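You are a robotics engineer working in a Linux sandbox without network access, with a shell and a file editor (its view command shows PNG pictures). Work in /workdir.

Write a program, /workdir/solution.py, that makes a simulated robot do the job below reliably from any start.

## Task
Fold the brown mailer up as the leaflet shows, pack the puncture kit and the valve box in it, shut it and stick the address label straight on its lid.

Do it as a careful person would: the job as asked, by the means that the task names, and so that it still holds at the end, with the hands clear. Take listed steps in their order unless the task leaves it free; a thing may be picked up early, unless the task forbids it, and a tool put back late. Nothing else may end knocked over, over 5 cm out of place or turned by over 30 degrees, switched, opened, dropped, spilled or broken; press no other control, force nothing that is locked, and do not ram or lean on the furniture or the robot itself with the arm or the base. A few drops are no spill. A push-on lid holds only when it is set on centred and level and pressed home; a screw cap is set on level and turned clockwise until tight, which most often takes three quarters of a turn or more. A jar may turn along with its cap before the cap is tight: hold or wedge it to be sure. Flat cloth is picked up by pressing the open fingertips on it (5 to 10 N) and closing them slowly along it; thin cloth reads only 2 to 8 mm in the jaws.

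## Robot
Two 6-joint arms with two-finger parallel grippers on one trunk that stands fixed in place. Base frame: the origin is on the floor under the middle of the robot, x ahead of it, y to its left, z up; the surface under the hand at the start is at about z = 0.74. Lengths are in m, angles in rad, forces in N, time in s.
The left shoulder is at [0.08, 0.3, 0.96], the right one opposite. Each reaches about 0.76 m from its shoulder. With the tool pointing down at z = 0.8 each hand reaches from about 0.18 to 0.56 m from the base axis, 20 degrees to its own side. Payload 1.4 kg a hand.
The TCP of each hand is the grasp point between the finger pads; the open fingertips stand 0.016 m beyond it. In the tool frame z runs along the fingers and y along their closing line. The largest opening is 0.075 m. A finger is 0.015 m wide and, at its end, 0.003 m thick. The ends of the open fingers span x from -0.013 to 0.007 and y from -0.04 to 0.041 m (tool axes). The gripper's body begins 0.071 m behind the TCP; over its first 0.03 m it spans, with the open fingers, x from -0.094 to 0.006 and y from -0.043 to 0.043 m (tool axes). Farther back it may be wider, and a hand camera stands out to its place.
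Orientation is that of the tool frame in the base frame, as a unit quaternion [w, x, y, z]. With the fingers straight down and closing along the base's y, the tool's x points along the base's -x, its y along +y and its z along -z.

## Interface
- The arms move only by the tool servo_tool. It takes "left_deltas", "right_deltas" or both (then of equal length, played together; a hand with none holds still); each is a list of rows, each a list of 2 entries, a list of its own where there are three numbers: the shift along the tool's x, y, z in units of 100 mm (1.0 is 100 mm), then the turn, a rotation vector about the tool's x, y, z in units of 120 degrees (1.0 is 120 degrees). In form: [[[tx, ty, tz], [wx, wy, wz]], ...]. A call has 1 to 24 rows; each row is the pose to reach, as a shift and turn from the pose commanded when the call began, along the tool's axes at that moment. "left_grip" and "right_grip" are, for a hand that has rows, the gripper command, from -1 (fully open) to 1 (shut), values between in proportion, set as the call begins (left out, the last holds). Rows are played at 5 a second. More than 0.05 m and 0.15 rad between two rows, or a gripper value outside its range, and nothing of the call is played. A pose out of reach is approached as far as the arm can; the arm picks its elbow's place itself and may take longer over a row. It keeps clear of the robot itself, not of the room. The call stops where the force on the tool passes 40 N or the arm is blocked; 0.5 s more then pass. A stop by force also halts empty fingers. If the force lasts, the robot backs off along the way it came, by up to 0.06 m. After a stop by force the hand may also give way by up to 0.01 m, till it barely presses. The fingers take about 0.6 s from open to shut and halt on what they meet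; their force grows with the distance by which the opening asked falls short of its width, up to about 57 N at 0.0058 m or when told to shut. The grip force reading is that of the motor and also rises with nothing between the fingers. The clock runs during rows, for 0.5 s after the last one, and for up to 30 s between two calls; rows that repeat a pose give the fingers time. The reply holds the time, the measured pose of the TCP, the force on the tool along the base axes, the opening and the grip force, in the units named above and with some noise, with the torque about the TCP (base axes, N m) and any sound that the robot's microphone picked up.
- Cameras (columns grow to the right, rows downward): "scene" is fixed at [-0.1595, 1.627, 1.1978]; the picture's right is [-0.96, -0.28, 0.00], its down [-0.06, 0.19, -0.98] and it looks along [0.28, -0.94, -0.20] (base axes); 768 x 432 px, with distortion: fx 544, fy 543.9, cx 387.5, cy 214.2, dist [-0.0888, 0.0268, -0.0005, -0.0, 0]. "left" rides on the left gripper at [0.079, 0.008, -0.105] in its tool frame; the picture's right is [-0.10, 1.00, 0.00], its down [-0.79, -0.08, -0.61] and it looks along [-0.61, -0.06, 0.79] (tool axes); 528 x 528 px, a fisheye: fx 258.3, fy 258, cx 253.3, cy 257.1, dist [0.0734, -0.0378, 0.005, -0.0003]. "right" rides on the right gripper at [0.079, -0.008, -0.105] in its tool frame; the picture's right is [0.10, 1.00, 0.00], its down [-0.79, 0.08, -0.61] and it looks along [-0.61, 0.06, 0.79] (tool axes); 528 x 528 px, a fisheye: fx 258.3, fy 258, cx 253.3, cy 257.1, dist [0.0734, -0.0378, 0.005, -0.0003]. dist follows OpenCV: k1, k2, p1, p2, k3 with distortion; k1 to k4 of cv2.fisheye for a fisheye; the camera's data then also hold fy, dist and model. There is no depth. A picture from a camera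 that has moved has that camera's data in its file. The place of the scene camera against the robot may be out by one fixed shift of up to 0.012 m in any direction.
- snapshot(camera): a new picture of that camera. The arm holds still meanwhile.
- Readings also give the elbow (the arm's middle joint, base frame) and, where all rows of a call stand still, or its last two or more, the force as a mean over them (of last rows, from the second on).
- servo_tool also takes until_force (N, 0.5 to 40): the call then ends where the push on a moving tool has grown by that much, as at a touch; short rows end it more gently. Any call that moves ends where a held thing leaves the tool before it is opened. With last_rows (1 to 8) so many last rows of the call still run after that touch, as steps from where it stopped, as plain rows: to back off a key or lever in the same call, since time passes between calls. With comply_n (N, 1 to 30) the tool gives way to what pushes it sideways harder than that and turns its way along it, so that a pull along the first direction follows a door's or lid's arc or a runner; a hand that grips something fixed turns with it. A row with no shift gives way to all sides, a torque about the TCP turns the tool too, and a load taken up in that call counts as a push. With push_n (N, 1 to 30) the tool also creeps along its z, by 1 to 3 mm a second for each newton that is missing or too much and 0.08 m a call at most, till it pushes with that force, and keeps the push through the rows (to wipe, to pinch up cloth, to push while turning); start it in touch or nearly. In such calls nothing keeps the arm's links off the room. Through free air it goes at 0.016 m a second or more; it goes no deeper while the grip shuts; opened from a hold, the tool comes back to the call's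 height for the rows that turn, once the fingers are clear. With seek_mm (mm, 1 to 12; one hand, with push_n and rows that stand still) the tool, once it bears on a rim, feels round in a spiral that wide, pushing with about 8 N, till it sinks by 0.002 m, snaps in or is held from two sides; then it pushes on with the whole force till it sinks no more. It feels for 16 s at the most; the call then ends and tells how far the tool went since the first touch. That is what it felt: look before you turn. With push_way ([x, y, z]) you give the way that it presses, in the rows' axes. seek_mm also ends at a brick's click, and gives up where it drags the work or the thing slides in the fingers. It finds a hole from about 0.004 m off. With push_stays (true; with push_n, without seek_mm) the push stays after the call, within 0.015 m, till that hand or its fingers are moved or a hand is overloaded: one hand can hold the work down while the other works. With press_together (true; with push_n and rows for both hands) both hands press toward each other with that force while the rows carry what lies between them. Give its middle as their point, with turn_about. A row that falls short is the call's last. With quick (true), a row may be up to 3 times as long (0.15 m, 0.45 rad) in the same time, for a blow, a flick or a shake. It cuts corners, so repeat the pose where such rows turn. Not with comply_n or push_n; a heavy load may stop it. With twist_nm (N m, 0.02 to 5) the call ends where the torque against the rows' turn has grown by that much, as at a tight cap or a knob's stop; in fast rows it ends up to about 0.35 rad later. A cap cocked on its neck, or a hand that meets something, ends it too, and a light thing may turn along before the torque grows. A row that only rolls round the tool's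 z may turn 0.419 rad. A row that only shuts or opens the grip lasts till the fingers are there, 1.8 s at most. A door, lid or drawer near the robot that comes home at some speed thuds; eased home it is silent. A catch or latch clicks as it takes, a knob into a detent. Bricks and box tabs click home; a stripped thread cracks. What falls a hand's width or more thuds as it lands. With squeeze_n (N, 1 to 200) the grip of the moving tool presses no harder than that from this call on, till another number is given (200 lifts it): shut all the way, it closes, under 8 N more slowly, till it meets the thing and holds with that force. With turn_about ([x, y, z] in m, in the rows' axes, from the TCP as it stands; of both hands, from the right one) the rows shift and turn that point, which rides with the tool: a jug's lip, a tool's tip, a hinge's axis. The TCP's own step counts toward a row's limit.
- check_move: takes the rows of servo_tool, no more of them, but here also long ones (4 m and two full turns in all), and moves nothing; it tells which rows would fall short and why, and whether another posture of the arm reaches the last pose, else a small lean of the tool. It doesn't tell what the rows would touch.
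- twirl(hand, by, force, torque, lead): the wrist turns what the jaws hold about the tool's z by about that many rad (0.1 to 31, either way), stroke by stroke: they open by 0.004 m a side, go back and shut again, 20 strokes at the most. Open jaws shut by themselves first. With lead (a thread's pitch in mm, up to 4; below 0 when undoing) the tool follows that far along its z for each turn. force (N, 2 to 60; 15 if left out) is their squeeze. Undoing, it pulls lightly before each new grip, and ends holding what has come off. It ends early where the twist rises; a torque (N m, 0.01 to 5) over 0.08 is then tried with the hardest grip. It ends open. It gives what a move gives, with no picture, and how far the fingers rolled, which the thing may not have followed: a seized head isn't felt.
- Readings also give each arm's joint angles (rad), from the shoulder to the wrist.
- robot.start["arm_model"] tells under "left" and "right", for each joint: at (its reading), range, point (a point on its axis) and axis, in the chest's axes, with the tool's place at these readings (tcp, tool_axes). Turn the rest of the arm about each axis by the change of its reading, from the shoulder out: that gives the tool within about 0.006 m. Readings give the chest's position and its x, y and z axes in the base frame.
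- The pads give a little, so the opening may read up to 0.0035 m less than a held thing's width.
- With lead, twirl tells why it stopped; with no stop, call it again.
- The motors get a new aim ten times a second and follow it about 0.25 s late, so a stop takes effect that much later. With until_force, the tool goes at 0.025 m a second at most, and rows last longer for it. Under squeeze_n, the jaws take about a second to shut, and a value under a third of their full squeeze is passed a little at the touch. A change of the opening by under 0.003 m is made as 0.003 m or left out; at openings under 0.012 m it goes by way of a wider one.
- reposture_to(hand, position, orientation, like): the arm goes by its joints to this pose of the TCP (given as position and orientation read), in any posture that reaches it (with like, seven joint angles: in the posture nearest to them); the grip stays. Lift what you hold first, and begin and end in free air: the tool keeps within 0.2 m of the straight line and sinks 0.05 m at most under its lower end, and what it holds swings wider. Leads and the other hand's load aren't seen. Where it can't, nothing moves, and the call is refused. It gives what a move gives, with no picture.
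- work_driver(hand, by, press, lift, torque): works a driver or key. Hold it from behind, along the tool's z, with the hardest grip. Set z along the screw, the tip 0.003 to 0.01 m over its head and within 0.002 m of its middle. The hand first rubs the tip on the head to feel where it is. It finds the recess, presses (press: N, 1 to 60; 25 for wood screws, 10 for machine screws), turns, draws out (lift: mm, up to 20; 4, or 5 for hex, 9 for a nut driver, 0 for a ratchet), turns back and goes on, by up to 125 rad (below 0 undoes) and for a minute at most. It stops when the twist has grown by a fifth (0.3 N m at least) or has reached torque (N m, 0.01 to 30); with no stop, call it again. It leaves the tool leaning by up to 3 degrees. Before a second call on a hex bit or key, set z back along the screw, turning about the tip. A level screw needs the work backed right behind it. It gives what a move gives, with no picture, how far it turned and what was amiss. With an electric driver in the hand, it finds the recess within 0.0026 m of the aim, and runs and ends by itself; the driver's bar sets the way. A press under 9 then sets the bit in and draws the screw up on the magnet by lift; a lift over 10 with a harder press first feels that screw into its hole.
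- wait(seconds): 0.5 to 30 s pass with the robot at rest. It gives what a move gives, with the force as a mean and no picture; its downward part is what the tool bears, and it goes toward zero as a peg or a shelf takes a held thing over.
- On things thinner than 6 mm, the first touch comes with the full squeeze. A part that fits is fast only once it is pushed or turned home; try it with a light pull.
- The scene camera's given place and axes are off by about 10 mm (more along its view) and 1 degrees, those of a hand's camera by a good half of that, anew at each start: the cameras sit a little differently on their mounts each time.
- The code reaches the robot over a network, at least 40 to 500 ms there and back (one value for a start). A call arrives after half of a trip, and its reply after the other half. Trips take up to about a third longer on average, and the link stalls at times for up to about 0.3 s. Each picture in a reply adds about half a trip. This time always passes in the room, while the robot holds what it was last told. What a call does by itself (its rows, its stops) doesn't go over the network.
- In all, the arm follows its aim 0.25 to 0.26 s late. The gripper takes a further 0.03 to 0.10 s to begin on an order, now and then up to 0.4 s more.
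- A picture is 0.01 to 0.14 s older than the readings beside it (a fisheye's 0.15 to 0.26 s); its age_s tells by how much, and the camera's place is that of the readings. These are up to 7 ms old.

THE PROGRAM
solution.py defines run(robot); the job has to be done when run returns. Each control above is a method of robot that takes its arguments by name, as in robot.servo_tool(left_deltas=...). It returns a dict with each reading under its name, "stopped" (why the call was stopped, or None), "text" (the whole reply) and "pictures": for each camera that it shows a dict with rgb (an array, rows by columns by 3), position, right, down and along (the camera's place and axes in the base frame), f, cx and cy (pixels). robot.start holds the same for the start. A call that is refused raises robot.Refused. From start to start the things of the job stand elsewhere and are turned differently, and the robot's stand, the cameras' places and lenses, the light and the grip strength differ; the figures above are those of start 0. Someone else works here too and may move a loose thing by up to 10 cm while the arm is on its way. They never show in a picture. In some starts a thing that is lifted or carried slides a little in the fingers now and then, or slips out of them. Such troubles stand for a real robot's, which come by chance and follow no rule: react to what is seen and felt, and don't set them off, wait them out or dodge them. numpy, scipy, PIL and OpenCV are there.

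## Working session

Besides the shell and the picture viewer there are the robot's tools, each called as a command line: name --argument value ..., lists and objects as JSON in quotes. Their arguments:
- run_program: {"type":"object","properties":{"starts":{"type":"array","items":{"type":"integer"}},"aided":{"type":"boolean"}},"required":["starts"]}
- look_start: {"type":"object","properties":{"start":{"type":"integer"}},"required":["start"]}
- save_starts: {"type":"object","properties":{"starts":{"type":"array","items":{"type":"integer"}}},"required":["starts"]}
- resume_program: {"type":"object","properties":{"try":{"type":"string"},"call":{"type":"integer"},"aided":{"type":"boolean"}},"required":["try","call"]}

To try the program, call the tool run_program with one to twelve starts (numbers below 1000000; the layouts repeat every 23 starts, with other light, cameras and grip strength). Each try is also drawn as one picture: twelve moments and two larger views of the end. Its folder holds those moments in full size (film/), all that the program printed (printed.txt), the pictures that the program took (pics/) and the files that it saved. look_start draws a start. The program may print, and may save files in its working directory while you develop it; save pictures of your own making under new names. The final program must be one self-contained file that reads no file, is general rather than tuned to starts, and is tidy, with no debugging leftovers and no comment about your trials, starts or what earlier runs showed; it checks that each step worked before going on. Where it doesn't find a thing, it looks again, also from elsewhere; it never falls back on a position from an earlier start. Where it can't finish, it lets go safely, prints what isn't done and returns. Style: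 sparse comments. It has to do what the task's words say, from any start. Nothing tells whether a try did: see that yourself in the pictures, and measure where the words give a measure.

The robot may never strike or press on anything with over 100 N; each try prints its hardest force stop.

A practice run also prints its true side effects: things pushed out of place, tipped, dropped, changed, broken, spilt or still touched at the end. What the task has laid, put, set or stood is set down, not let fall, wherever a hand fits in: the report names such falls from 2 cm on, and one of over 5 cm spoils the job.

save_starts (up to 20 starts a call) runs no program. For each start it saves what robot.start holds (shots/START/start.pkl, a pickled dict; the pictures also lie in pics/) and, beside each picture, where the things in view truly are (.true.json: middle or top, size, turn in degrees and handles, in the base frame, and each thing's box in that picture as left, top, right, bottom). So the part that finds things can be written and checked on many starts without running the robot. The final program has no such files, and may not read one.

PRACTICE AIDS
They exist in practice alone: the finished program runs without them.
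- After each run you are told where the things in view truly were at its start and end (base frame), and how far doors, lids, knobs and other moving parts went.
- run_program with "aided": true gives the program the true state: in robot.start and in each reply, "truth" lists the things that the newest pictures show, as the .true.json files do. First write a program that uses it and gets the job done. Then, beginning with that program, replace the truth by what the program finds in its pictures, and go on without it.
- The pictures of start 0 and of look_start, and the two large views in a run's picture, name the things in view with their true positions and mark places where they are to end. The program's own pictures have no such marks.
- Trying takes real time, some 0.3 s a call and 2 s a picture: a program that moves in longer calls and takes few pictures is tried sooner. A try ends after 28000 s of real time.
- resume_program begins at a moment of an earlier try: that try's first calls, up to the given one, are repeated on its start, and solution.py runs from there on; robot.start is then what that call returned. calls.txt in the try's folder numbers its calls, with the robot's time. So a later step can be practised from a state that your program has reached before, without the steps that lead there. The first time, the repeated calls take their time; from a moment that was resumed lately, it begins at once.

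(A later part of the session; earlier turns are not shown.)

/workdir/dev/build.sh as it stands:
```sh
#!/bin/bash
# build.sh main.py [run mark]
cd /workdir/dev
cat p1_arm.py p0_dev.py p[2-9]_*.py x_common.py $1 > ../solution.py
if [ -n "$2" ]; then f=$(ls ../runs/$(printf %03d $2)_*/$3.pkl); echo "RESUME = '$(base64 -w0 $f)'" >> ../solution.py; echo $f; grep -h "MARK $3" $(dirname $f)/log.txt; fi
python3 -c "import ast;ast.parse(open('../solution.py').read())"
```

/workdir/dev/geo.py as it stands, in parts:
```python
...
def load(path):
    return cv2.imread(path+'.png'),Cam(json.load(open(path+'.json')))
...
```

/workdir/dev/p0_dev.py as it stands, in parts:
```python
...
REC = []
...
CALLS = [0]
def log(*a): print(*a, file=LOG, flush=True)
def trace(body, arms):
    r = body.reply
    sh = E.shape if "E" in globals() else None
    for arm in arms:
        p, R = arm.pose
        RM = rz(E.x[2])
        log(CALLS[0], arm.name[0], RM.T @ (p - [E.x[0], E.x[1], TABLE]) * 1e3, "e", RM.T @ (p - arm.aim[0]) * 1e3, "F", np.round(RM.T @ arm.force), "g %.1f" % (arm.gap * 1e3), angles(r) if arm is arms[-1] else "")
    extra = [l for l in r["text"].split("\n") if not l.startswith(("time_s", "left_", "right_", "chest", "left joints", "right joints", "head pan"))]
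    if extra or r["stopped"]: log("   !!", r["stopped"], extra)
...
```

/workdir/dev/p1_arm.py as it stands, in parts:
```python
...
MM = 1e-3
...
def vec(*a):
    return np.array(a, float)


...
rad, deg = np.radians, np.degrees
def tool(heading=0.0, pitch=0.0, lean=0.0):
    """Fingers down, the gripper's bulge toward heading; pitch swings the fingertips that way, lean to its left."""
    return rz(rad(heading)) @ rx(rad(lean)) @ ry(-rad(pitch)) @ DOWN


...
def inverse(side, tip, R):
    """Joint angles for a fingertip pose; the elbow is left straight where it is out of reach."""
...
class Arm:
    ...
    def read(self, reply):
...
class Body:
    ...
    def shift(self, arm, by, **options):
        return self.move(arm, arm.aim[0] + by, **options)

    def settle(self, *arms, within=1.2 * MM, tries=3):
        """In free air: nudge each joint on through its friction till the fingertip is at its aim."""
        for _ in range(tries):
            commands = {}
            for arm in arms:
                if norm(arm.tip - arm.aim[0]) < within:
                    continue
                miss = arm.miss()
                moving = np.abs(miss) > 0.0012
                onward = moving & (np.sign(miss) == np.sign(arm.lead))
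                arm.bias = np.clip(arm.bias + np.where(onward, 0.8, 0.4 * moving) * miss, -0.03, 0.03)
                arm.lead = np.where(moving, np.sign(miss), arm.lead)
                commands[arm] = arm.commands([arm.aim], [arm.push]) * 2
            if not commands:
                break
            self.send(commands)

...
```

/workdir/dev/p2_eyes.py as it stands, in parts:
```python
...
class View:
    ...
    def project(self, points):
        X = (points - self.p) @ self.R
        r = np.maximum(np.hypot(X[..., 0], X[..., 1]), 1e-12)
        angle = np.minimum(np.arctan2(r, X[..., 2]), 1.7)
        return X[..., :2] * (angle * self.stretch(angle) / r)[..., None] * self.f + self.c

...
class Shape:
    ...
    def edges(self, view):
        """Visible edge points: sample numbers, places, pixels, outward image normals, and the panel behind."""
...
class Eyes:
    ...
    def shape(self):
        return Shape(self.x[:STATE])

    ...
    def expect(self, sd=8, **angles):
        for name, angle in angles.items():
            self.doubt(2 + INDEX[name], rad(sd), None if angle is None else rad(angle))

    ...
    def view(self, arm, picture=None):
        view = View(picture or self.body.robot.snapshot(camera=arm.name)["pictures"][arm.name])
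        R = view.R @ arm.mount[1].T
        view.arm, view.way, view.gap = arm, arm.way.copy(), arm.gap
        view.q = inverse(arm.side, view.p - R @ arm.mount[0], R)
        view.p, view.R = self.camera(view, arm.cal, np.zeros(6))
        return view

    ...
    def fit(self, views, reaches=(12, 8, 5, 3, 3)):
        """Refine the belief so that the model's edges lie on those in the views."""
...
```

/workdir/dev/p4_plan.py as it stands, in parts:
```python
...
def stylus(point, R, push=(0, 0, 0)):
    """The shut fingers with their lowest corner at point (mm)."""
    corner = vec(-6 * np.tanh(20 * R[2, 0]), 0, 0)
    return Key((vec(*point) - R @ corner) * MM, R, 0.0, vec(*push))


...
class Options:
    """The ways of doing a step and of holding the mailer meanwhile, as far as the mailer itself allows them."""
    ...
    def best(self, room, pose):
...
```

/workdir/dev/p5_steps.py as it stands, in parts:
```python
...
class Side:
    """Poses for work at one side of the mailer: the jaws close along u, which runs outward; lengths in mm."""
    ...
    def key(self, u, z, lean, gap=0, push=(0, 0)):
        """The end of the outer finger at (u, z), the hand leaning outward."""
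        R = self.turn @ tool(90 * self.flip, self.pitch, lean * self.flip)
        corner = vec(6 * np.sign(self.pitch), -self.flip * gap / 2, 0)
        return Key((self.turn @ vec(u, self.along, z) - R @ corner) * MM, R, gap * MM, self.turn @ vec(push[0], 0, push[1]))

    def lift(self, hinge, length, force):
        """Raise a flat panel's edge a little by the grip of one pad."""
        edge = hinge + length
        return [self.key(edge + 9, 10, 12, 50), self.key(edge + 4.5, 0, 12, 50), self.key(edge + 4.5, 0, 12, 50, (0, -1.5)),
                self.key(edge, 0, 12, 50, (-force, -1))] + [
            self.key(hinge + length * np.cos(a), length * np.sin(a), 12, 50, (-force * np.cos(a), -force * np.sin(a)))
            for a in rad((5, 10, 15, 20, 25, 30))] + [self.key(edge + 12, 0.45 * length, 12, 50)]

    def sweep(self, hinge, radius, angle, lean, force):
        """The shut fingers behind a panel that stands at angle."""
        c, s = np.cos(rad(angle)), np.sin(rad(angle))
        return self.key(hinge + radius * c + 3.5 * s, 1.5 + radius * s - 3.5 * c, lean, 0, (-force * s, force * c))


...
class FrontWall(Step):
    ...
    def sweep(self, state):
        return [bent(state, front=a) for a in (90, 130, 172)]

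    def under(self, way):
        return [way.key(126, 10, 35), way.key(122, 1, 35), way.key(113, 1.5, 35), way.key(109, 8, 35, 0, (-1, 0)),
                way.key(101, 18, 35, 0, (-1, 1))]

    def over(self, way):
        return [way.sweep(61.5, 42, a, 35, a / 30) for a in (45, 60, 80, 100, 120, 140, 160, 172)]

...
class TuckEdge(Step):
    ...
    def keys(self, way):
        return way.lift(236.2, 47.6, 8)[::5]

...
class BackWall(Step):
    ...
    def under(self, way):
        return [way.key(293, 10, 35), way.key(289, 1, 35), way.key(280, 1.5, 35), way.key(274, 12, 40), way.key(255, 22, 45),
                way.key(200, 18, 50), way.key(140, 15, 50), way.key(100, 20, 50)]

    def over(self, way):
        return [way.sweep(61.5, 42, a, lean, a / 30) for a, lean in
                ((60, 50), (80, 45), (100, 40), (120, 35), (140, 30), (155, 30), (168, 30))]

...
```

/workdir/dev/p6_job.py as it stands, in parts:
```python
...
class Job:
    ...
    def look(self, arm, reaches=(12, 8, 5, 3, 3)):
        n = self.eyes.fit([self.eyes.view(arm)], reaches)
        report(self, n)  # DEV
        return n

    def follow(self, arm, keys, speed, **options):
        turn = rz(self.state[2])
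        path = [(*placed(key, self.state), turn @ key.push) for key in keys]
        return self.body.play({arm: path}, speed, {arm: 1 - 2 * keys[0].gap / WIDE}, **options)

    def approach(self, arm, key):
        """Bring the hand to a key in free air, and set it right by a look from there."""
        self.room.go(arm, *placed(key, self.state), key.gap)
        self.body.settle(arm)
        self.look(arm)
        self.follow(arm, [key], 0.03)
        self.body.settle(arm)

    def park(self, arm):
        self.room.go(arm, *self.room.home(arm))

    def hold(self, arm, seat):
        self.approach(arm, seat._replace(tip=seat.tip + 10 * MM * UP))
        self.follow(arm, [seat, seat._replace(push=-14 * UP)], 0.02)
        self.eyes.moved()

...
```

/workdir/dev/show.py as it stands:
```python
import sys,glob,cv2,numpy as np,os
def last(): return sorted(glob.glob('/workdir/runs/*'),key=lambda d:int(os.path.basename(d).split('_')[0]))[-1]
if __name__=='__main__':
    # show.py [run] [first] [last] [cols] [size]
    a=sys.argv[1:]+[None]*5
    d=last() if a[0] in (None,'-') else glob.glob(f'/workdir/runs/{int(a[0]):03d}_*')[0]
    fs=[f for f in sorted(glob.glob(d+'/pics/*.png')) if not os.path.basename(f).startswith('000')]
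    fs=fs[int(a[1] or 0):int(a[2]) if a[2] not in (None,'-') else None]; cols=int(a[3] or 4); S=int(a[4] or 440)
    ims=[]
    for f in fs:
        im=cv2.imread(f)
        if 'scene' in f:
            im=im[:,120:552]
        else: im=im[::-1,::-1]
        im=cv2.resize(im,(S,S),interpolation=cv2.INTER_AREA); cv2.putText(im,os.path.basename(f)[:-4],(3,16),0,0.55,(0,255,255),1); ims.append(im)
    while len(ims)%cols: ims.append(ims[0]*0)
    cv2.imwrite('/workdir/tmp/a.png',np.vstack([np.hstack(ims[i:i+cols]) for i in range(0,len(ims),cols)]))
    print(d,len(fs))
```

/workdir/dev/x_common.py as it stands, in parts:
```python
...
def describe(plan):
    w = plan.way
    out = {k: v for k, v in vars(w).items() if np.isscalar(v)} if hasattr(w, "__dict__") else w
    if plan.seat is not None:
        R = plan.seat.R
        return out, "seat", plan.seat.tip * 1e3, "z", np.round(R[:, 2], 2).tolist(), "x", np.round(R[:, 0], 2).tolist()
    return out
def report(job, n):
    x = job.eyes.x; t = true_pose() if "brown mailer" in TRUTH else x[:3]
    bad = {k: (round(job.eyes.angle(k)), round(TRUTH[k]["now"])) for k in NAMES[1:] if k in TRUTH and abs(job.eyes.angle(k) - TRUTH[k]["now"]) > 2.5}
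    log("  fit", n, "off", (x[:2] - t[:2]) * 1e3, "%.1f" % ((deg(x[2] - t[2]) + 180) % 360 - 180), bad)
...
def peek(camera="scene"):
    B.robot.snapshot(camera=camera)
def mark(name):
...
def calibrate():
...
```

run_program --starts '[13]' --aided true

```text
start 13: the program ran to its end; ended at 252 s after 146 calls; force stops 0; side effects: none; picture: runs/018_start13/film.png
truly, at the start (base frame, m): brown mailer middle [0.39, -0.017, 0.741], turned -42.0 degrees; puncture kit middle [0.247, 0.293, 0.748], turned 168.0 degrees; brown mailer inside top [0.393, -0.014, 0.743], turned -42.0 degrees; valve box middle [0.396, 0.38, 0.748], turned 95.0 degrees; address label middle [0.316, -0.325, 0.815], turned -114.0 degrees; brown mailer front wall middle [0.331, -0.083, 0.741], turned to 0.0 degrees (shut 90.0, open 0.0); brown mailer right front ear middle [0.412, -0.154, 0.741], turned to -0.0 degrees (shut 90.0, open 0.0); brown mailer left front ear middle [0.252, -0.012, 0.741], turned to -0.0 degrees (shut 90.0, open 0.0); brown mailer left back ear middle [0.368, 0.12, 0.741], turned to 0.0 degrees (shut 90.0, open 0.0); brown mailer left lid wing middle [0.44, 0.177, 0.741], turned to 0.0 degrees (shut 90.0, open 0.0); brown mailer left inner wall middle [0.261, 0.097, 0.741], turned to 0.0 degrees (shut 90.0, open 0.0); brown mailer right outer wall middle [0.473, -0.091, 0.741], turned to 0.0 degrees (shut 90.0, open 0.0); brown mailer left wall top middle [0.284, 0.077, 0.741], turned to 0.0 degrees (shut 90.0, open 0.0); brown mailer left outer wall middle [0.307, 0.057, 0.741], turned to 0.0 degrees (shut 90.0, open 0.0); brown mailer right wall top middle [0.496, -0.111, 0.741], turned to 0.0 degrees (shut 90.0, open 0.0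); label feeder middle [0.34, -0.335, 0.777], turned -114.0 degrees
truly, at the end (base frame, m): brown mailer middle [0.39, -0.002, 0.742], turned -30.0 degrees; puncture kit middle [0.247, 0.293, 0.748], turned 168.0 degrees; brown mailer inside top [0.392, 0.001, 0.743], turned -30.0 degrees; valve box middle [0.396, 0.38, 0.748], turned 95.0 degrees; address label middle [0.316, -0.325, 0.815], turned -114.0 degrees; brown mailer right wall top middle [0.513, -0.072, 0.742], turned to 0.2 degrees (shut 90.0, open 0.0); brown mailer right outer wall middle [0.486, -0.057, 0.742], turned to -0.0 degrees (shut 90.0, open 0.0); brown mailer right front ear middle [0.44, -0.132, 0.742], turned to 0.0 degrees (shut 90.0, open 0.0); brown mailer right inner wall middle [0.54, -0.087, 0.742], turned to -0.0 degrees (shut 90.0, open 0.0); brown mailer right back ear middle [0.527, 0.021, 0.742], turned to 0.1 degrees (shut 90.0, open 0.0); brown mailer front wall middle [0.346, -0.079, 0.742], turned to 0.0 degrees (shut 90.0, open 0.0); brown mailer back wall middle [0.434, 0.075, 0.742], turned to -0.0 degrees (shut 90.0, open 0.0); brown mailer right lid wing middle [0.558, 0.107, 0.742], turned to 0.1 degrees (shut 90.0, open 0.0); brown mailer left front ear middle [0.253, -0.025, 0.742], turned to 0.0 degrees (shut 90.0, open 0.0); brown mailer left outer wall middle [0.294, 0.053, 0.742], turned to -0.0 degrees (shut 90.0, open 0.0); brown mailer lid middle [0.477, 0.151, 0.742], turned to 0.0 degrees (shut 90.0, open 0.0)
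truly, parts that move: brown mailer front wall turns from 90 (shut) to 0 (open) degrees: 0 at the start, 0 to 0 on the way, 0 at the end; brown mailer right front ear turns from 90 (shut) to 0 (open) degrees: -0 at the start, -0 to -0 on the way, 0 at the end; brown mailer left front ear turns from 90 (shut) to 0 (open) degrees: -0 at the start, -0 to -0 on the way, 0 at the end; brown mailer left back ear turns from 90 (shut) to 0 (open) degrees: 0 at the start, 0 to 0.1 on the way, 0 at the end; brown mailer left lid wing turns from 90 (shut) to 0 (open) degrees: 0 at the start, 0 to 0.1 on the way, 0.1 at the end; brown mailer left inner wall turns from 90 (shut) to 0 (open) degrees: 0 at the start, 0 to 0 on the way, -0 at the end; brown mailer right outer wall turns from 90 (shut) to 0 (open) degrees: 0 at the start, 0 to 0 on the way, -0 at the end; brown mailer left wall top turns from 90 (shut) to 0 (open) degrees: 0 at the start, 0 to 0.1 on the way, 0.1 at the end
mark cal 18
mark front 70
mark tuck 95
mark back 146
```

```bash
cd /workdir && head -120 runs/018_start13/log.txt | cut -c1-200 | grep -v "^ *route" | sed -n 14,100p
```

```text
8 r [ 14.  -14.4  50.3] e [0.6 0.6 0.3] F [-1. -2.  0.] g 0.0 
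9 snap right 
  fit 235 off [-2.7 -0.3] 0.2 {}
10 r [ 128.  -318.8  229.5] e [ 0.6  0.  -0.5] F [1. 1. 1.] g 0.0 
11 l [ -4.3  50.2 171. ] e [0.  0.4 1. ] F [-2. -0.  0.] g 0.0 
12 snap left 
  fit 238 off [-4.6 -1. ] 0.9 {}
13 l [-16.3  92.8  97.9] e [-1.4 -0.4 -2.1] F [ 6.  1. -1.] g 0.0 
14 snap left 
  fit 184 off [-7.   2.4] 1.2 {}
15 l [-33.7  37.6  88.8] e [-1.  -0.3 -1.2] F [ 3.  0. -0.] g 0.0 
16 snap left 
  fit 191 off [-7.7  2.5] 1.4 {}
17 l [-14.   16.9  50.4] e [-1.   1.7  0.4] F [-3. -0.  0.] g 0.0 
18 snap left 
  fit 156 off [-7.4  2.3] 1.4 {}
MARK cal 18
  place 0.01305782308447298 0.02347920763120146 [410.   0.] -29.999999999999996
  sliders 0.22 0.035 [array([-115.,   35.,    3.]), array([ 45., -92.,   3.])]
19 r [ 126.5 -321.4  229.1] e [ 0.1 -1.2 -0.9] F [-2. -1. -1.] g 0.0 
20 l [-116.6   34.2   12.3] e [-1.6 -0.8 -0.7] F [ 1. -1. -0.] g 0.0 
21 l [-116.3   35.    12.1] e [-1.3  0.  -0.9] F [ 1. -0. -1.] g 0.0 
22 l [-116.4   35.5   12.2] e [-1.4  0.5 -0.8] F [ 1.  0. -1.] g 0.0 
23 l [-114.9   35.3   13.8] e [0.1 0.3 0.8] F [ 2. -0. -0.] g 0.0 
24 snap left 
  fit 147 off [-7.6  2.3] 1.4 {}
25 l [-115.4   35.2   13.4] e [-0.4  0.2  0.4] F [ 2.  1. -1.] g 0.0 
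26 r [ 44. -94.  12.] e [-1. -2. -1.] F [-0. -1.  2.] g 0.0 
27 r [ 45.8 -90.3  12.7] e [ 0.8  1.7 -0.3] F [-0.  0.  1.] g 0.0 
28 r [ 43.8 -95.2  11.2] e [-1.2 -3.2 -1.8] F [ 0.  2. -1.] g 0.0 
29 r [ 43.6 -94.5  11.9] e [-1.4 -2.5 -1.1] F [ 0.  0. -2.] g 0.0 
30 snap right 
  fit 95 off [-7.4  2.5] 1.5 {}
31 r [ 44.4 -92.5  13.1] e [-0.6 -0.5  0.1] F [ 0. -0. -0.] g 0.0 
32 l [-115.1   34.8    4.9] e [-0.3 -0.3  1.9] F [-1.  1.  1.] g 0.0 
32 r [ 44.1 -93.3   4.7] e [-0.8 -1.   1.7] F [ 1. -1.  4.] g 0.0 mailer=(390, -17, 742, -42, 0)
33 l [-115.7   34.7    3.4] e [-0.8 -0.4  0.4] F [1. 1. 7.] g 0.0 
33 r [ 44.1 -93.5   4.2] e [-0.8 -1.3  1.2] F [2. 1. 9.] g 0.0 mailer=(390, -17, 741, -42, 0)
34 l [-116.    39.1    2.2] e [-7.9 -3.1 -0.8] F [-3. -1.  4.] g 0.0 
34 r [ 51.1 -86.5   3.5] e [-21.3 -33.    0.5] F [-3. -5.  7.] g 0.0 mailer=(394, -15, 742, -40, 0)
35 l [-112.2   41.2    3.1] e [-4.2 -1.   0.1] F [-1.  0.  0.] g 0.0 
35 r [ 62.6 -67.9   4.5] e [ -9.9 -14.5   1.5] F [-0. -2.  3.] g 0.0 mailer=(402, -11, 742, -38, 0)
36 l [-105.8   43.    24.3] e [2.2 0.7 1.3] F [ 0.  0. -1.] g 0.0 
36 r [ 72.3 -54.3  23.7] e [-0.1 -0.9  0.7] F [-0. -1. -1.] g 0.0 
37 snap left 
38 snap right 
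  fit 0 off [-8.7  3.5] 0.8 {}
  slid to [393.3  -7.5] -37.193455343085404 goal [410.   0.] -29.999999999999996
PLAN front wall 22.1 right ({'flip': 1, 'along': 35, 'pitch': 0}, 'seat', array([-45.4,  18.3,   5. ]), 'z', [0.42, -0.04, -0.91], 'x', [-0.77, -0.55, -0.33])
39 r [ 103.2 -338.3  229.4] e [ 0.4  1.1 -0.6] F [2. 1. 1.] g 0.0 
40 l [-44.6  19.5  17.2] e [0.8 1.2 2.2] F [-2.  0.  0.] g 0.0 
41 l [-45.8  17.   14.4] e [-0.4 -1.2 -0.5] F [-1. -1.  1.] g 0.0 
42 l [-45.9  18.   14.7] e [-0.5 -0.3 -0.3] F [-3.  1.  0.] g 0.0 
43 snap left 
  fit 170 off [-8.   3.1] 0.8 {}
44 l [-44.5  17.9  14.9] e [ 0.9 -0.4 -0.1] F [-3. -0. -0.] g 0.0 
45 l [-48.2  16.1   2.3] e [-2.8 -2.2 -2.7] F [-1.  1. 14.] g 0.0 mailer=(402, -11, 741, -38, 0)
46 r [ 37.  -99.9  17.1] e [2.  1.1 1.9] F [-0. -0.  1.] g 50.3 
47 r [  34.1 -100.9   14.7] e [-0.9  0.1 -0.5] F [ 1. -0.  1.] g 50.3 
48 snap right 
  fit 125 off [-7.2  3.8] 1.1 {}
49 r [  33.9 -101.7   15.1] e [-1.1 -0.7 -0.1] F [-2. -1. -0.] g 50.3 
50 r [  35.6 -100.2   15.6] e [0.6 0.9 0.4] F [-0. -1.  1.] g 50.3 
51 r [ 35.5 -97.    6.7] e [ 0.5 -0.5  1.5] F [ 0. -3.  5.] g 50.7 
52 r [ 49.3 -49.3  24.4] e [14.3 42.7 19.2] F [ 0. -1.  1.] g 50.3 mailer=(405, -9, 741, -36, 0)
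53 r [ 43.1 -51.4  39.7] e [ 8.1 33.3  7. ] F [ 1. -0. -2.] g 50.3 
54 r [  35.5 -100.    28.2] e [ 0.5  4.  -1.8] F [ 1.  3. -1.] g 50.3 
55 r [  34.2 -126.7    9. ] e [-0.8 -0.7 -1. ] F [-1.  0.  2.] g 0.0 
56 r [  34.3 -126.7    9.1] e [-0.7 -0.7 -0.9] F [-1.  0. -1.] g 0.0 
57 r [  36.  -124.2   11.3] e [1.  1.8 1.3] F [-0. -1. -1.] g 0.0 
58 r [  33.7 -127.8    7.7] e [-1.3 -1.8 -2.3] F [ 0. -1.  2.] g 0.0 
59 snap right 
  fit 141 off [-9.5  2.5] 0.5 {'front': (5, 0)}
60 r [  34.9 -126.7    8.9] e [-0.1 -0.7 -1.1] F [-2. -0.  1.] g 0.0 
61 r [  37.  -125.3   10.2] e [2.  0.7 0.2] F [-1.  1. -1.] g 0.0 
62 r [  32.6 -127.4   10.8] e [-2.4 -1.4  0.8] F [ 2.  0. -1.] g 0.0 
63 r [  36.3 -125.     9.8] e [ 1.3  1.  -0.2] F [-1. -1.  1.] g 0.0 
64 r [ 39.5 -94.1  22.5] e [4.5 6.9 4.5] F [ 0. -1. -1.] g 0.0 mailer=(405, -8, 741, -36, 0)
65 r [ 31.1 -28.9   5.1] e [-3.9 -8.5 -5.7] F [-1. -4.  7.] g 0.0 
66 r [ 31.4 -29.2   4.3] e [-3.6 -8.8 -6.5] F [-1. -6. 10.] g 0.0 
67 r [ 36.1 -92.6  51.7] e [1.1 2.4 1.7] F [ 1.  1. -1.] g 0.0 
68 r [  91.6 -342.5  232.5] e [0.1 1.9 2.5] F [-1.  0. -2.] g 0.0 
69 l [-46.1  19.   14.6] e [-0.8  0.8 -0.4] F [ 0.  1. -2.] g 0.0 
70 snap scene 
MARK front 70
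PLAN tuck flap's edge 22.2 left ({'flip': -1, 'along': 35, 'pitch': 20}, 'seat', array([ -5.4, 131.9,   4.8]), 'z', [-0.06, 0.58, -0.81], 'x', [-0.9, 0.32, 0.3])
71 l [-301.5  210.4  229.2] e [ 1.9  1.2 -0.8] F [-0. -1. -1.] g 0.0 
```

```bash
cd /workdir/dev && cat > ov.py <<'EOF'
def overlay(J, view):
    S_ = globals().get("S") or types.SimpleNamespace(**globals())
    im = np.clip(view.rgb[..., ::-1], 0, 255).astype(np.uint8); im = cv2.resize(im, None, fx=2, fy=2, interpolation=cv2.INTER_CUBIC)
    k, pts, pix, nor, beh = J.eyes.shape.edges(view)
    for p, b in zip(pix, beh): cv2.circle(im, (int(round(p[0] * 2 + 0.5)), int(round(p[1] * 2 + 0.5))), 1, (0, 255, 0) if b < 0 else (255, 128, 0), -1)
    tip, R = view.arm.pose
    for s in (1, -1):
        for x in (-6, 6):
            p = view.project(tip + R @ vec(x * MM, s * view.gap / 2, 0)); cv2.circle(im, (int(round(p[0] * 2 + 0.5)), int(round(p[1] * 2 + 0.5))), 2, (0, 0, 255), -1)
    return im[::-1, ::-1]
EOF
python3 - <<'EOF'
s=open('/workdir/dev/x_common.py').read()
ov=open('/workdir/dev/ov.py').read().replace('''    S_ = globals().get("S") or types.SimpleNamespace(**globals())\n''','')
s=s.replace('def report(job, n):\n',ov+'def report(job, n, views=()):\n    for v in views: cv2.imwrite("ov_%03d_%s.jpg" % (CALLS[0], v.arm.name[0]), overlay(job, v))\n')
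open('/workdir/dev/x_common.py','w').write(s)
s=open('/workdir/dev/p6_job.py').read()
s=s.replace('''        n = self.eyes.fit([self.eyes.view(arm)], reaches)
        report(self, n)  # DEV''','''        view = self.eyes.view(arm)
        n = self.eyes.fit([view], reaches)
        report(self, n, [view])  # DEV''')
open('/workdir/dev/p6_job.py','w').write(s)
EOF
rm ov.py; cd /workdir; ls runs/018_start13/pics | tr '\n' ' '; python3 dev/show.py - 10 16 3 528
```

```text
000_left.json 000_left.png 000_right.json 000_right.png 000_scene.json 000_scene.png 003_right.json 003_right.png 006_right.json 006_right.png 008_right.json 008_right.png 011_right.json 011_right.png 015_left.json 015_left.png 017_left.json 017_left.png 020_left.json 020_left.png 022_left.json 022_left.png 030_left.json 030_left.png 037_right.json 037_right.png 046_left.json 046_left.png 047_right.json 047_right.png 053_left.json 053_left.png 060_right.json 060_right.png 073_right.json 073_right.png 087_scene.json 087_scene.png 095_right.json 095_right.png 107_left.json 107_left.png 117_scene.json 117_scene.png 124_left.json 124_left.png 129_right.json 129_right.png 137_left.json 137_left.png 138_right.json 138_right.png 142_right.json 142_right.png 149_left.json 149_left.png 155_scene.json 155_scene.png 157_scene.json 157_scene.png 159_scene.json 159_scene.png 161_scene.json 161_scene.png 169_scene.json 169_scene.png 173_scene.json 173_scene.png /workdir/runs/018_start13 6
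```

View /workdir/tmp/a.png

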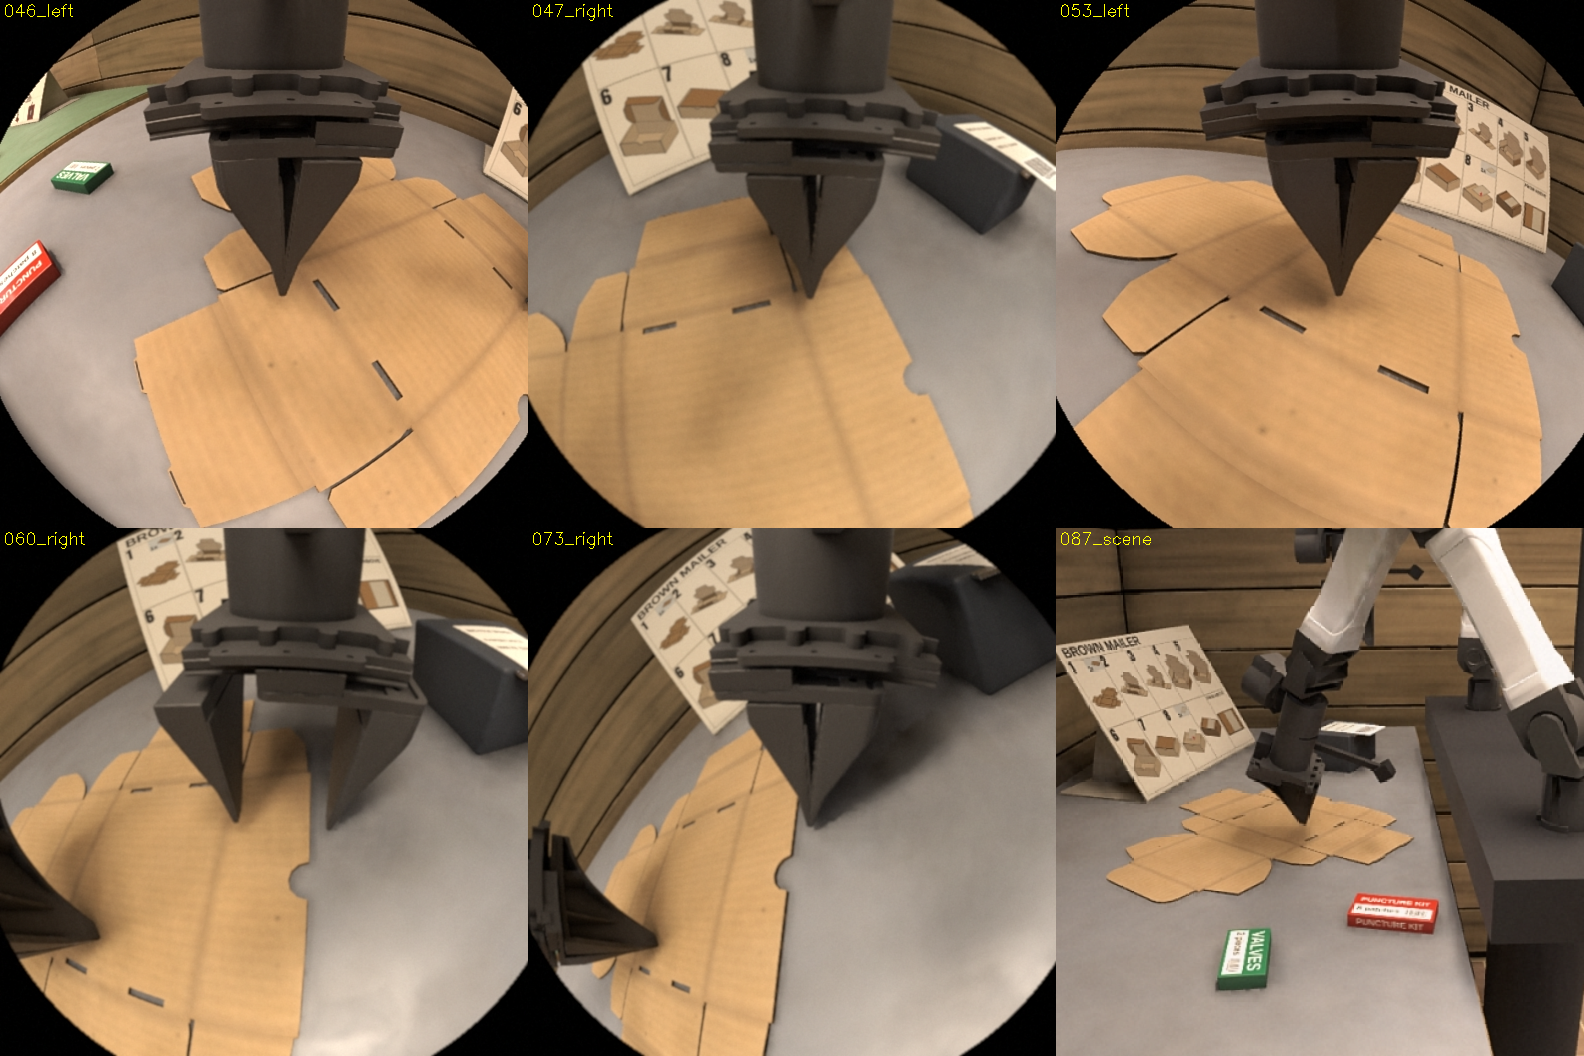

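```bash
cd /workdir && sed -n '1,12p;20,30p' runs/018_start13/calls.txt | cut -c1-150; tail -2 runs/018_start13/calls.txt | cut -c1-150; cd dev; python3 - <<'EOF'
s=open('p0_dev.py').read()
s=s.replace('''    extra = [l''','''        REC.append((CALLS[0], arm.name, inverse(arm.side, *arm.command), arm.q.copy(), arm.way.copy(), arm.lead.copy(), arm.push.copy(), arm.force.copy()))
    extra = [l''')
open('p0_dev.py','w').write(s)
s=open('x_common.py').read()
s=s.replace("    main()\n","    try: main()\n    finally: pickle.dump(REC, open('rec.pkl', 'wb'))\n")
open('x_common.py','w').write(s)
EOF
cat > e11.py <<'EOF'
def main():
    calibrate(); mark("cal")
    step = FrontWall()
    plan = Options(step, J.state).best(J.room, J.state); log(plan.score, plan.arm.name, describe(plan))
    arm = B.right; way = Side(-90, 1, 35, 0)
    J.park(arm)
    J.hold(B.left, stylus((-45, 20, 3), tool(35, 20, -15))); mark("held")
    for F in (2, 3, 4, 6):
        log("FORCE", F)
        keys = way.lift(61.5, 55, F)
        J.approach(arm, keys[0])
        J.follow(arm, keys[1:3], 0.02)
        J.follow(arm, [way.key(116.5, 0, 12, 50, (-1.5, -1.5))], 0.01)
        J.follow(arm, keys[3:4], 0.01)
        J.eyes.view(arm)
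        for k in keys[4:6]: J.follow(arm, [k], 0.03)
        J.eyes.view(arm)
        J.follow(arm, keys[-1:], 0.05)
EOF
./build.sh e11.py
```

```text
1 2.4 s servo_tool
2 4.6 s servo_tool
3 4.7 s snapshot
4 7.8 s servo_tool
5 7.8 s snapshot
6 12.5 s servo_tool
7 12.6 s snapshot
8 16.3 s servo_tool
9 16.3 s snapshot
10 20.9 s servo_tool
11 25.3 s servo_tool
12 25.3 s snapshot
20 46.8 s servo_tool
21 47.9 s servo_tool
22 48.9 s servo_tool
23 49.9 s servo_tool
24 49.9 s snapshot
25 51.0 s servo_tool
26 55.0 s servo_tool
27 56.0 s servo_tool
28 56.9 s servo_tool
29 57.9 s servo_tool
30 58.0 s snapshot
145 251.5 s servo_tool
146 251.6 s snapshot
```

run_program --starts '[13]' --aided true

```text
start 13: the program ran to its end; ended at 111 s after 87 calls; force stops 0; side effects: spares box is still touched; picture: runs/019_start13/film.png
truly, at the start (base frame, m): brown mailer middle [0.39, -0.017, 0.741], turned -42.0 degrees; puncture kit middle [0.247, 0.293, 0.748], turned 168.0 degrees; brown mailer inside top [0.393, -0.014, 0.743], turned -42.0 degrees; valve box middle [0.396, 0.38, 0.748], turned 95.0 degrees; address label middle [0.316, -0.325, 0.815], turned -114.0 degrees; brown mailer front wall middle [0.331, -0.083, 0.741], turned to 0.0 degrees (shut 90.0, open 0.0); brown mailer right front ear middle [0.412, -0.154, 0.741], turned to -0.0 degrees (shut 90.0, open 0.0); brown mailer left front ear middle [0.252, -0.012, 0.741], turned to -0.0 degrees (shut 90.0, open 0.0); brown mailer left back ear middle [0.368, 0.12, 0.741], turned to 0.0 degrees (shut 90.0, open 0.0); brown mailer left lid wing middle [0.44, 0.177, 0.741], turned to 0.0 degrees (shut 90.0, open 0.0); brown mailer left inner wall middle [0.261, 0.097, 0.741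], turned to 0.0 degrees (shut 90.0, open 0.0); brown mailer right outer wall middle [0.473, -0.091, 0.741], turned to 0.0 degrees (shut 90.0, open 0.0); brown mailer left wall top middle [0.284, 0.077, 0.741], turned to 0.0 degrees (shut 90.0, open 0.0); brown mailer left outer wall middle [0.307, 0.057, 0.741], turned to 0.0 degrees (shut 90.0, open 0.0); brown mailer right wall top middle [0.496, -0.111, 0.741], turned to 0.0 degrees (shut 90.0, open 0.0); label feeder middle [0.34, -0.335, 0.777], turned -114.0 degrees
truly, at the end (base frame, m): brown mailer middle [0.392, -0.016, 0.741], turned -41.0 degrees; puncture kit middle [0.247, 0.293, 0.748], turned 168.0 degrees; brown mailer inside top [0.394, -0.013, 0.743], turned -41.0 degrees; valve box middle [0.396, 0.38, 0.748], turned 95.0 degrees; address label middle [0.316, -0.325, 0.815], turned -114.0 degrees; brown mailer front wall middle [0.334, -0.084, 0.742], turned to 0.9 degrees (shut 90.0, open 0.0); brown mailer left outer wall middle [0.307, 0.056, 0.742], turned to 0.0 degrees (shut 90.0, open 0.0); brown mailer back wall middle [0.45, 0.051, 0.741], turned to 0.0 degrees (shut 90.0, open 0.0); brown mailer right front ear middle [0.416, -0.153, 0.742], turned to -0.0 degrees (shut 90.0, open 0.0); brown mailer left back ear middle [0.368, 0.12, 0.742], turned to 0.0 degrees (shut 90.0, open 0.0); brown mailer left wall top middle [0.284, 0.076, 0.742], turned to -0.0 degrees (shut 90.0, open 0.0); brown mailer left inner wall middle [0.261, 0.096, 0.742], turned to -0.0 degrees (shut 90.0, open 0.0); brown mailer left front ear middle [0.253, -0.013, 0.742], turned to -0.0 degrees (shut 90.0, open 0.0); brown mailer right outer wall middle [0.476, -0.089, 0.742], turned to 0.0 degrees (shut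 90.0, open 0.0); brown mailer right wall top middle [0.499, -0.109, 0.742], turned to 0.0 degrees (shut 90.0, open 0.0); brown mailer lid middle [0.507, 0.117, 0.742], turned to 0.0 degrees (shut 90.0, open 0.0)
truly, parts that move: brown mailer front wall turns from 90 (shut) to 0 (open) degrees: 0 at the start, 0 to 6.2 on the way, 0.9 at the end; brown mailer right front ear turns from 90 (shut) to 0 (open) degrees: -0 at the start, -0 to -0 on the way, -0 at the end; brown mailer left front ear turns from 90 (shut) to 0 (open) degrees: -0 at the start, -0 to -0 on the way, -0 at the end; brown mailer left back ear turns from 90 (shut) to 0 (open) degrees: 0 at the start, 0 to 0 on the way, 0 at the end; brown mailer left lid wing turns from 90 (shut) to 0 (open) degrees: 0 at the start, 0 to 0 on the way, 0 at the end; brown mailer left inner wall turns from 90 (shut) to 0 (open) degrees: 0 at the start, 0 to 0 on the way, -0 at the end; brown mailer right outer wall turns from 90 (shut) to 0 (open) degrees: 0 at the start, 0 to 0 on the way, 0 at the end; brown mailer left wall top turns from 90 (shut) to 0 (open) degrees: 0 at the start, 0 to 0 on the way, -0 at the end
mark cal 18
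mark held 27
```

```bash
cd /workdir && cat > dev/lg.sh <<'EOF'
#!/bin/bash
# lg.sh [from-pattern] [max lines]
d=$(ls -d /workdir/runs/* | sort | tail -1); [ -n "$3" ] && d=$(ls -d /workdir/runs/$3*)
awk -v p="${1:-.}" '$0 ~ p {f=1} f' $d/log.txt | grep -v "^ *route\| snap [a-z]* $" | cut -c1-190 | sed 's/  */ /g' | head -${2:-80}
EOF
chmod +x dev/lg.sh; dev/lg.sh FORCE
```

```text
FORCE 2
28 r [ 34.5 -103.6 14.9] e [-0.5 -2.6 -0.3] F [0. 0. 1.] g 50.3 
29 r [ 34.5 -102.3 14.3] e [-0.5 -1.3 -0.9] F [-1. -3. -0.] g 50.3 
30 r [ 33.8 -100.8 14.1] e [-1.2 0.2 -1.1] F [-1. -3. 1.] g 50.3 
31 r [ 35.3 -100.4 15.1] e [ 0.3 0.6 -0.1] F [-1. 0. -3.] g 50.3 
 fit 123 off [-6.1 1.1] 1.1 {}
33 r [ 36.1 -99.4 17. ] e [1.1 1.7 1.8] F [-1. -1. -0.] g 50.3 
34 r [ 35. -102. 14.7] e [-0. -0.9 -0.5] F [-1. -1. 1.] g 50.3 
35 r [ 35.7 -97.2 6.2] e [ 0.7 -0.6 1. ] F [-0. -3. 3.] g 50.3 
36 r [ 35.6 -95.2 6.1] e [ 0.6 -3.1 0.9] F [-0. -6. 5.] g 50.7 
37 r [ 36.3 -92.1 6.5] e [ 1.3 -0.1 1.3] F [ 1. -3. 2.] g 50.7 
39 r [ 36.6 -91.4 7.7] e [ 1.6 0.4 -2.3] F [ 1. -2. -2.] g 50.7 
40 r [ 38.4 -85.5 16.5] e [3.4 5.7 1.7] F [ 1. -1. -1.] g 50.3 front=1
42 r [ 35.6 -103.1 28.4] e [ 0.6 0.9 -1.6] F [ 0. 2. -1.] g 50.3 
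FORCE 3
43 r [ 33.8 -103.3 12.7] e [-1.2 -2.2 -2.5] F [-0. -1. 1.] g 50.3 
44 r [ 36.5 -97.5 16.4] e [1.5 3.6 1.2] F [ 1. -1. -2.] g 50.3 
45 r [ 35.3 -99. 17.3] e [0.3 2. 2.1] F [ 1. 1. -1.] g 50.3 
46 r [ 34.1 -102.9 15.1] e [-0.9 -1.9 -0.1] F [-0. 1. -0.] g 50.3 
 fit 125 off [-6. 1.8] 1.0 {}
48 r [ 33.4 -103.3 14.3] e [-1.6 -2.3 -0.9] F [-0. -3. 0.] g 50.3 
49 r [ 35.5 -99.1 15.4] e [0.5 1.9 0.2] F [-1. -2. 1.] g 50.3 
50 r [ 34.7 -102. 14. ] e [-0.3 -1. -1.2] F [ 1. 0. -1.] g 50.3 
51 r [ 35.7 -99.8 15.8] e [0.7 1.2 0.6] F [ 0. 0. -2.] g 50.3 
52 r [ 34.5 -96.6 6.5] e [-0.5 -0.1 1.3] F [-1. -4. 3.] g 50.3 
53 r [ 34.3 -91.9 6.8] e [-0.7 0.2 1.6] F [-1. -3. 2.] g 50.7 
54 r [ 34.4 -91.2 7. ] e [-0.6 0.8 1.8] F [ 2. -3. 3.] g 50.7 
56 r [ 34.8 -90.9 9.4] e [-0.2 1. -0.5] F [-0. -2. -3.] g 50.7 front=3
57 r [ 34.6 -90.9 12.8] e [-0.4 0.3 -2. ] F [-0. -1. -4.] g 50.7 front=6
59 r [ 33.4 -103.1 29.5] e [-1.6 0.9 -0.4] F [ 0. 2. -0.] g 50.3 front=1
FORCE 4
60 r [ 32.7 -101.7 14.5] e [-2.3 -0.7 -0.7] F [ 1. -0. 2.] g 50.3 
61 r [ 33.9 -99.9 15.9] e [-1.1 1.2 0.7] F [-3. -3. 1.] g 50.3 
62 r [ 35.1 -100.5 15.2] e [ 0.1 0.5 -0. ] F [1. 0. 1.] g 50.3 
 fit 125 off [-6. 1.9] 1.1 {}
64 r [ 36.1 -101.1 15.4] e [ 1.1 -0.1 0.2] F [-2. -2. 1.] g 50.3 
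65 r [ 36.9 -97.3 6.6] e [ 1.9 -0.7 1.4] F [-0. -3. 4.] g 50.3 
66 r [ 37.1 -92.2 6.9] e [ 2.1 -0.1 1.7] F [-0. -4. 3.] g 50.7 
67 r [ 37.1 -91.1 7.4] e [2.1 1. 2.2] F [-1. -5. 1.] g 50.7 mailer=(390, -17, 741, -41, 0)
69 r [ 37.7 -90.7 9.4] e [ 2.7 1.1 -0.6] F [-0. -2. -3.] g 50.7 front=2
70 r [ 37.6 -90.4 12.7] e [ 2.6 0.8 -2. ] F [ 1. -3. -4.] g 50.7 front=5
72 r [ 37.1 -103.8 29.5] e [ 2.1 0.3 -0.5] F [ 1. 2. -1.] g 50.3 mailer=(391, -17, 741, -41, 0) front=1
FORCE 6
73 r [ 36.2 -100.8 15.8] e [1.2 0.2 0.6] F [ 0. -0. 1.] g 50.3 
74 r [ 36. -101.1 16.2] e [ 1. -0.1 1. ] F [-1. -2. 1.] g 50.3 
75 r [ 35.3 -98.9 15.5] e [0.3 2.2 0.3] F [-0. -2. 0.] g 50.3 
76 r [ 34.9 -101.9 13.6] e [-0.1 -0.9 -1.6] F [ 1. 2. -1.] g 50.3 
 fit 124 off [-7.1 1.9] 0.2 {}
78 r [ 35. -102. 14.3] e [ 0. -0.9 -0.9] F [-0. -0. -0.] g 50.3 
79 r [ 34.9 -101.1 15. ] e [-0.1 -0. -0.2] F [ 1. -1. -2.] g 50.3 
80 r [ 35.3 -97.3 6.5] e [ 0.3 -0.7 1.3] F [-0. -3. 5.] g 50.7 
81 r [ 36.4 -93.4 6.7] e [ 1.4 -1.4 1.5] F [ 1. -2. 5.] g 50.7 
82 r [ 36.9 -90.3 7.2] e [1.9 1.8 2.1] F [ 1. -5. 2.] g 50.7 front=0
84 r [ 37.1 -90.1 8. ] e [ 2.1 1.8 -2. ] F [ 1. -4. -2.] g 50.7 front=1
85 r [ 38.4 -88.5 12.2] e [ 3.4 2.7 -2.6] F [ 1. -4. -2.] g 50.7 mailer=(391, -16, 741, -41, 0) front=4
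87 r [ 34.2 -104.2 28.8] e [-0.8 -0.2 -1.1] F [ 1. 2. -2.] g 50.3 mailer=(392, -16, 741, -41, 0) front=1
```

```bash
cd /workdir && python3 - <<'EOF'
import pickle,numpy as np
np.set_printoptions(precision=1,suppress=True,linewidth=200)
R=pickle.load(open('runs/019_start13/rec.pkl','rb'))
prev={}
for c,n,cmd,q,way,lead,push,F in R:
    if n=='right' and (c<11 or 28<=c<=34 or 42<=c<=51):
        d=(q-prev.get(n,q))*1e3
        print(c,'lag',' '.join('%6.1f'%v for v in (cmd-q)*1e3),'| moved',' '.join('%6.1f'%v for v in np.clip(d,-99,99)),'| lead',' '.join('%4.1f'%v for v in lead))
    prev[n]=q
EOF
```

```text
2 lag    3.3   12.5  -11.2    6.0    5.6   -7.0 | moved    0.0    0.0    0.0    0.0    0.0    0.0 | lead  1.0  1.0 -1.0  1.0  1.0 -1.0
4 lag   -4.3  -10.2    2.5   -4.2   -7.0   -5.8 | moved  -85.8  -99.0   99.0  -99.0  -99.0  -99.0 | lead -1.0 -1.0  1.0 -1.0 -1.0 -1.0
6 lag    4.4  -11.4    9.9  -13.3    5.4   11.2 | moved   94.3  -99.0   99.0  -99.0   99.0   99.0 | lead  1.0 -1.0  1.0 -1.0  1.0  1.0
8 lag    6.2    7.5   -1.9    0.4   -3.8   -8.2 | moved   99.0   99.0  -99.0   99.0  -90.8  -99.0 | lead  1.0  1.0 -1.0  1.0 -1.0 -1.0
10 lag   -4.2   -6.3    5.0    8.6   -0.2   -3.3 | moved  -99.0  -99.0   50.9   99.0   17.9  -99.0 | lead -1.0 -1.0  1.0  1.0  1.0 -1.0
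28 lag    6.1   14.1    2.4   -7.2   -4.2    9.0 | moved   99.0   99.0   99.0  -99.0  -99.0   99.0 | lead  1.0  1.0  1.0 -1.0 -1.0  1.0
29 lag    6.4   13.4  -19.9   -3.1   -3.9   10.8 | moved    1.5    3.4   -2.5   -5.1   -0.4    1.1 | lead  1.0  1.0 -1.0 -1.0 -1.0  1.0
30 lag    2.9    9.6  -15.7    9.9   -4.2    1.9 | moved    3.5    3.8   -8.4    5.2    0.4   10.9 | lead  1.0  1.0 -1.0  1.0 -1.0  1.0
31 lag   -4.3  -13.0  -12.4    5.1   -4.3   -4.2 | moved   -7.1   -1.8   -3.3    4.7    0.1  -16.0 | lead -1.0 -1.0 -1.0  1.0 -1.0 -1.0
33 lag   -2.1   -6.7  -11.0   -4.4    4.5    7.2 | moved   -2.9   -6.9   -3.3    0.5    1.5   11.0 | lead -1.0 -1.0 -1.0  0.0  0.4  1.0
34 lag   -1.8   15.8   -2.3   -0.1    4.4    7.2 | moved   -0.3    1.3   15.9  -13.8    0.0   -0.0 | lead -1.0  1.0  1.0 -1.0  0.4  1.0
42 lag   -0.9  -16.5    7.7    9.4   -1.6   -3.6 | moved  -25.9  -66.6   46.5   48.3  -18.0  -38.0 | lead -1.0 -1.0  1.0  1.0 -1.0 -1.0
43 lag    5.8    6.3    2.1   -8.0    2.1    4.0 | moved   10.4   51.2    6.3  -51.6    2.4   15.1 | lead  1.0  1.0  1.0 -1.0 -0.2  1.0
44 lag    5.2  -14.6   -3.6   -8.9    8.0   -5.5 | moved    1.7   -4.4  -17.9   -0.3    3.5  -10.3 | lead  1.0 -1.0 -1.0 -1.0  1.0 -1.0
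45 lag    3.2   -7.2    8.7   -5.9    4.9   -5.7 | moved    2.0   -9.6   14.8   -3.0    3.1    0.2 | lead  1.0 -1.0  1.0 -1.0  1.0 -1.0
46 lag   -5.3   12.9    4.7    0.1   -6.6   -5.7 | moved   -5.5    4.8    4.0   11.1   -2.8   -0.0 | lead -1.0  1.0  1.0  1.0 -1.0 -1.0
48 lag    4.0    9.9   -9.6   -2.8   -3.2    1.5 | moved    6.4    3.1   -3.8    0.4   -0.8   14.0 | lead  1.0  1.0 -0.5  0.8 -0.7  1.0
49 lag    4.7    8.2   -8.8   -5.7   -1.7   -6.0 | moved   -0.6    1.6   -8.0  -12.9   -1.5  -12.9 | lead  1.0  1.0 -1.0 -1.0 -0.7 -1.0
50 lag    3.1  -13.3    4.9    9.3    3.0   -2.9 | moved    1.5   -0.7    8.0    1.6    7.2   -3.1 | lead  1.0 -1.0  1.0  1.0  1.0 -1.0
51 lag   -6.0  -14.0   -6.9    2.4   -7.3   -1.8 | moved   -5.0   -0.6   -9.3    9.0   -4.1   19.0 | lead -1.0 -1.0 -1.0  1.0 -1.0  1.0
```

```bash
cd /workdir/dev && sed -i 's/def settle(self, \*arms, within=1.2 \* MM, tries=3)/def settle(self, *arms, within=2.5 * MM, tries=2)/' p1_arm.py && python3 - <<'EOF'
s=open('p5_steps.py').read()
a=s.index("    def lift("); b=s.index("    def sweep(self, hinge")
s=s[:a]+'''    def lift(self, hinge, length, force=4):
        """Raise a flat panel's edge a little by the grip of one pad."""
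        edge = hinge + length
        return [self.key(edge + 9, 10, 12, 50), self.key(edge + 5, 0, 12, 50), self.key(edge + 5, 0, 12, 50, (0, -2)),
                self.key(edge, 0, 12, 50, (-force, -2.5))] + [
            self.key(hinge + length * np.cos(a), length * np.sin(a), 12, 50, (-force * np.cos(a), (2 - force) * np.sin(a)))
            for a in rad((5, 10, 15, 20, 25, 30, 35, 40))] + [self.key(edge + 12, 0.6 * length, 12, 50)]

'''+s[b:]
s=s.replace("55, 8)","55)").replace("47.6, 8)","47.6)")
open('p5_steps.py','w').write(s)
EOF
cat > e11.py <<'EOF'
def main():
    step = FrontWall()
    arm = B.right; way = Side(-90, 1, 35, 0)
    keys = way.lift(61.5, 55)
    J.approach(arm, keys[0])
    J.follow(arm, keys[1:3], 0.02)
    J.follow(arm, keys[3:4], 0.01)
    for k in range(4, 12, 2): J.follow(arm, keys[k:k+2], 0.04)
    J.eyes.view(arm)
    J.follow(arm, keys[-1:], 0.05)
    E.expect(5, front=10)
    J.approach(arm, step.under(way)[0])
    for k in step.under(way)[1:]: J.follow(arm, [k], 0.02)
    J.eyes.view(arm)
    for k in step.over(way): J.follow(arm, [k], 0.05)
    J.eyes.view(arm); peek()
    J.follow(arm, step.over(way)[:1:-1] + [way.key(95, 50, 35)], 0.08)
    B.robot.wait(seconds=5); B.shift(arm, 0); peek()
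EOF
./build.sh e11.py 19 held
```

```text
../runs/019_start13/held.pkl
MARK held 27
```

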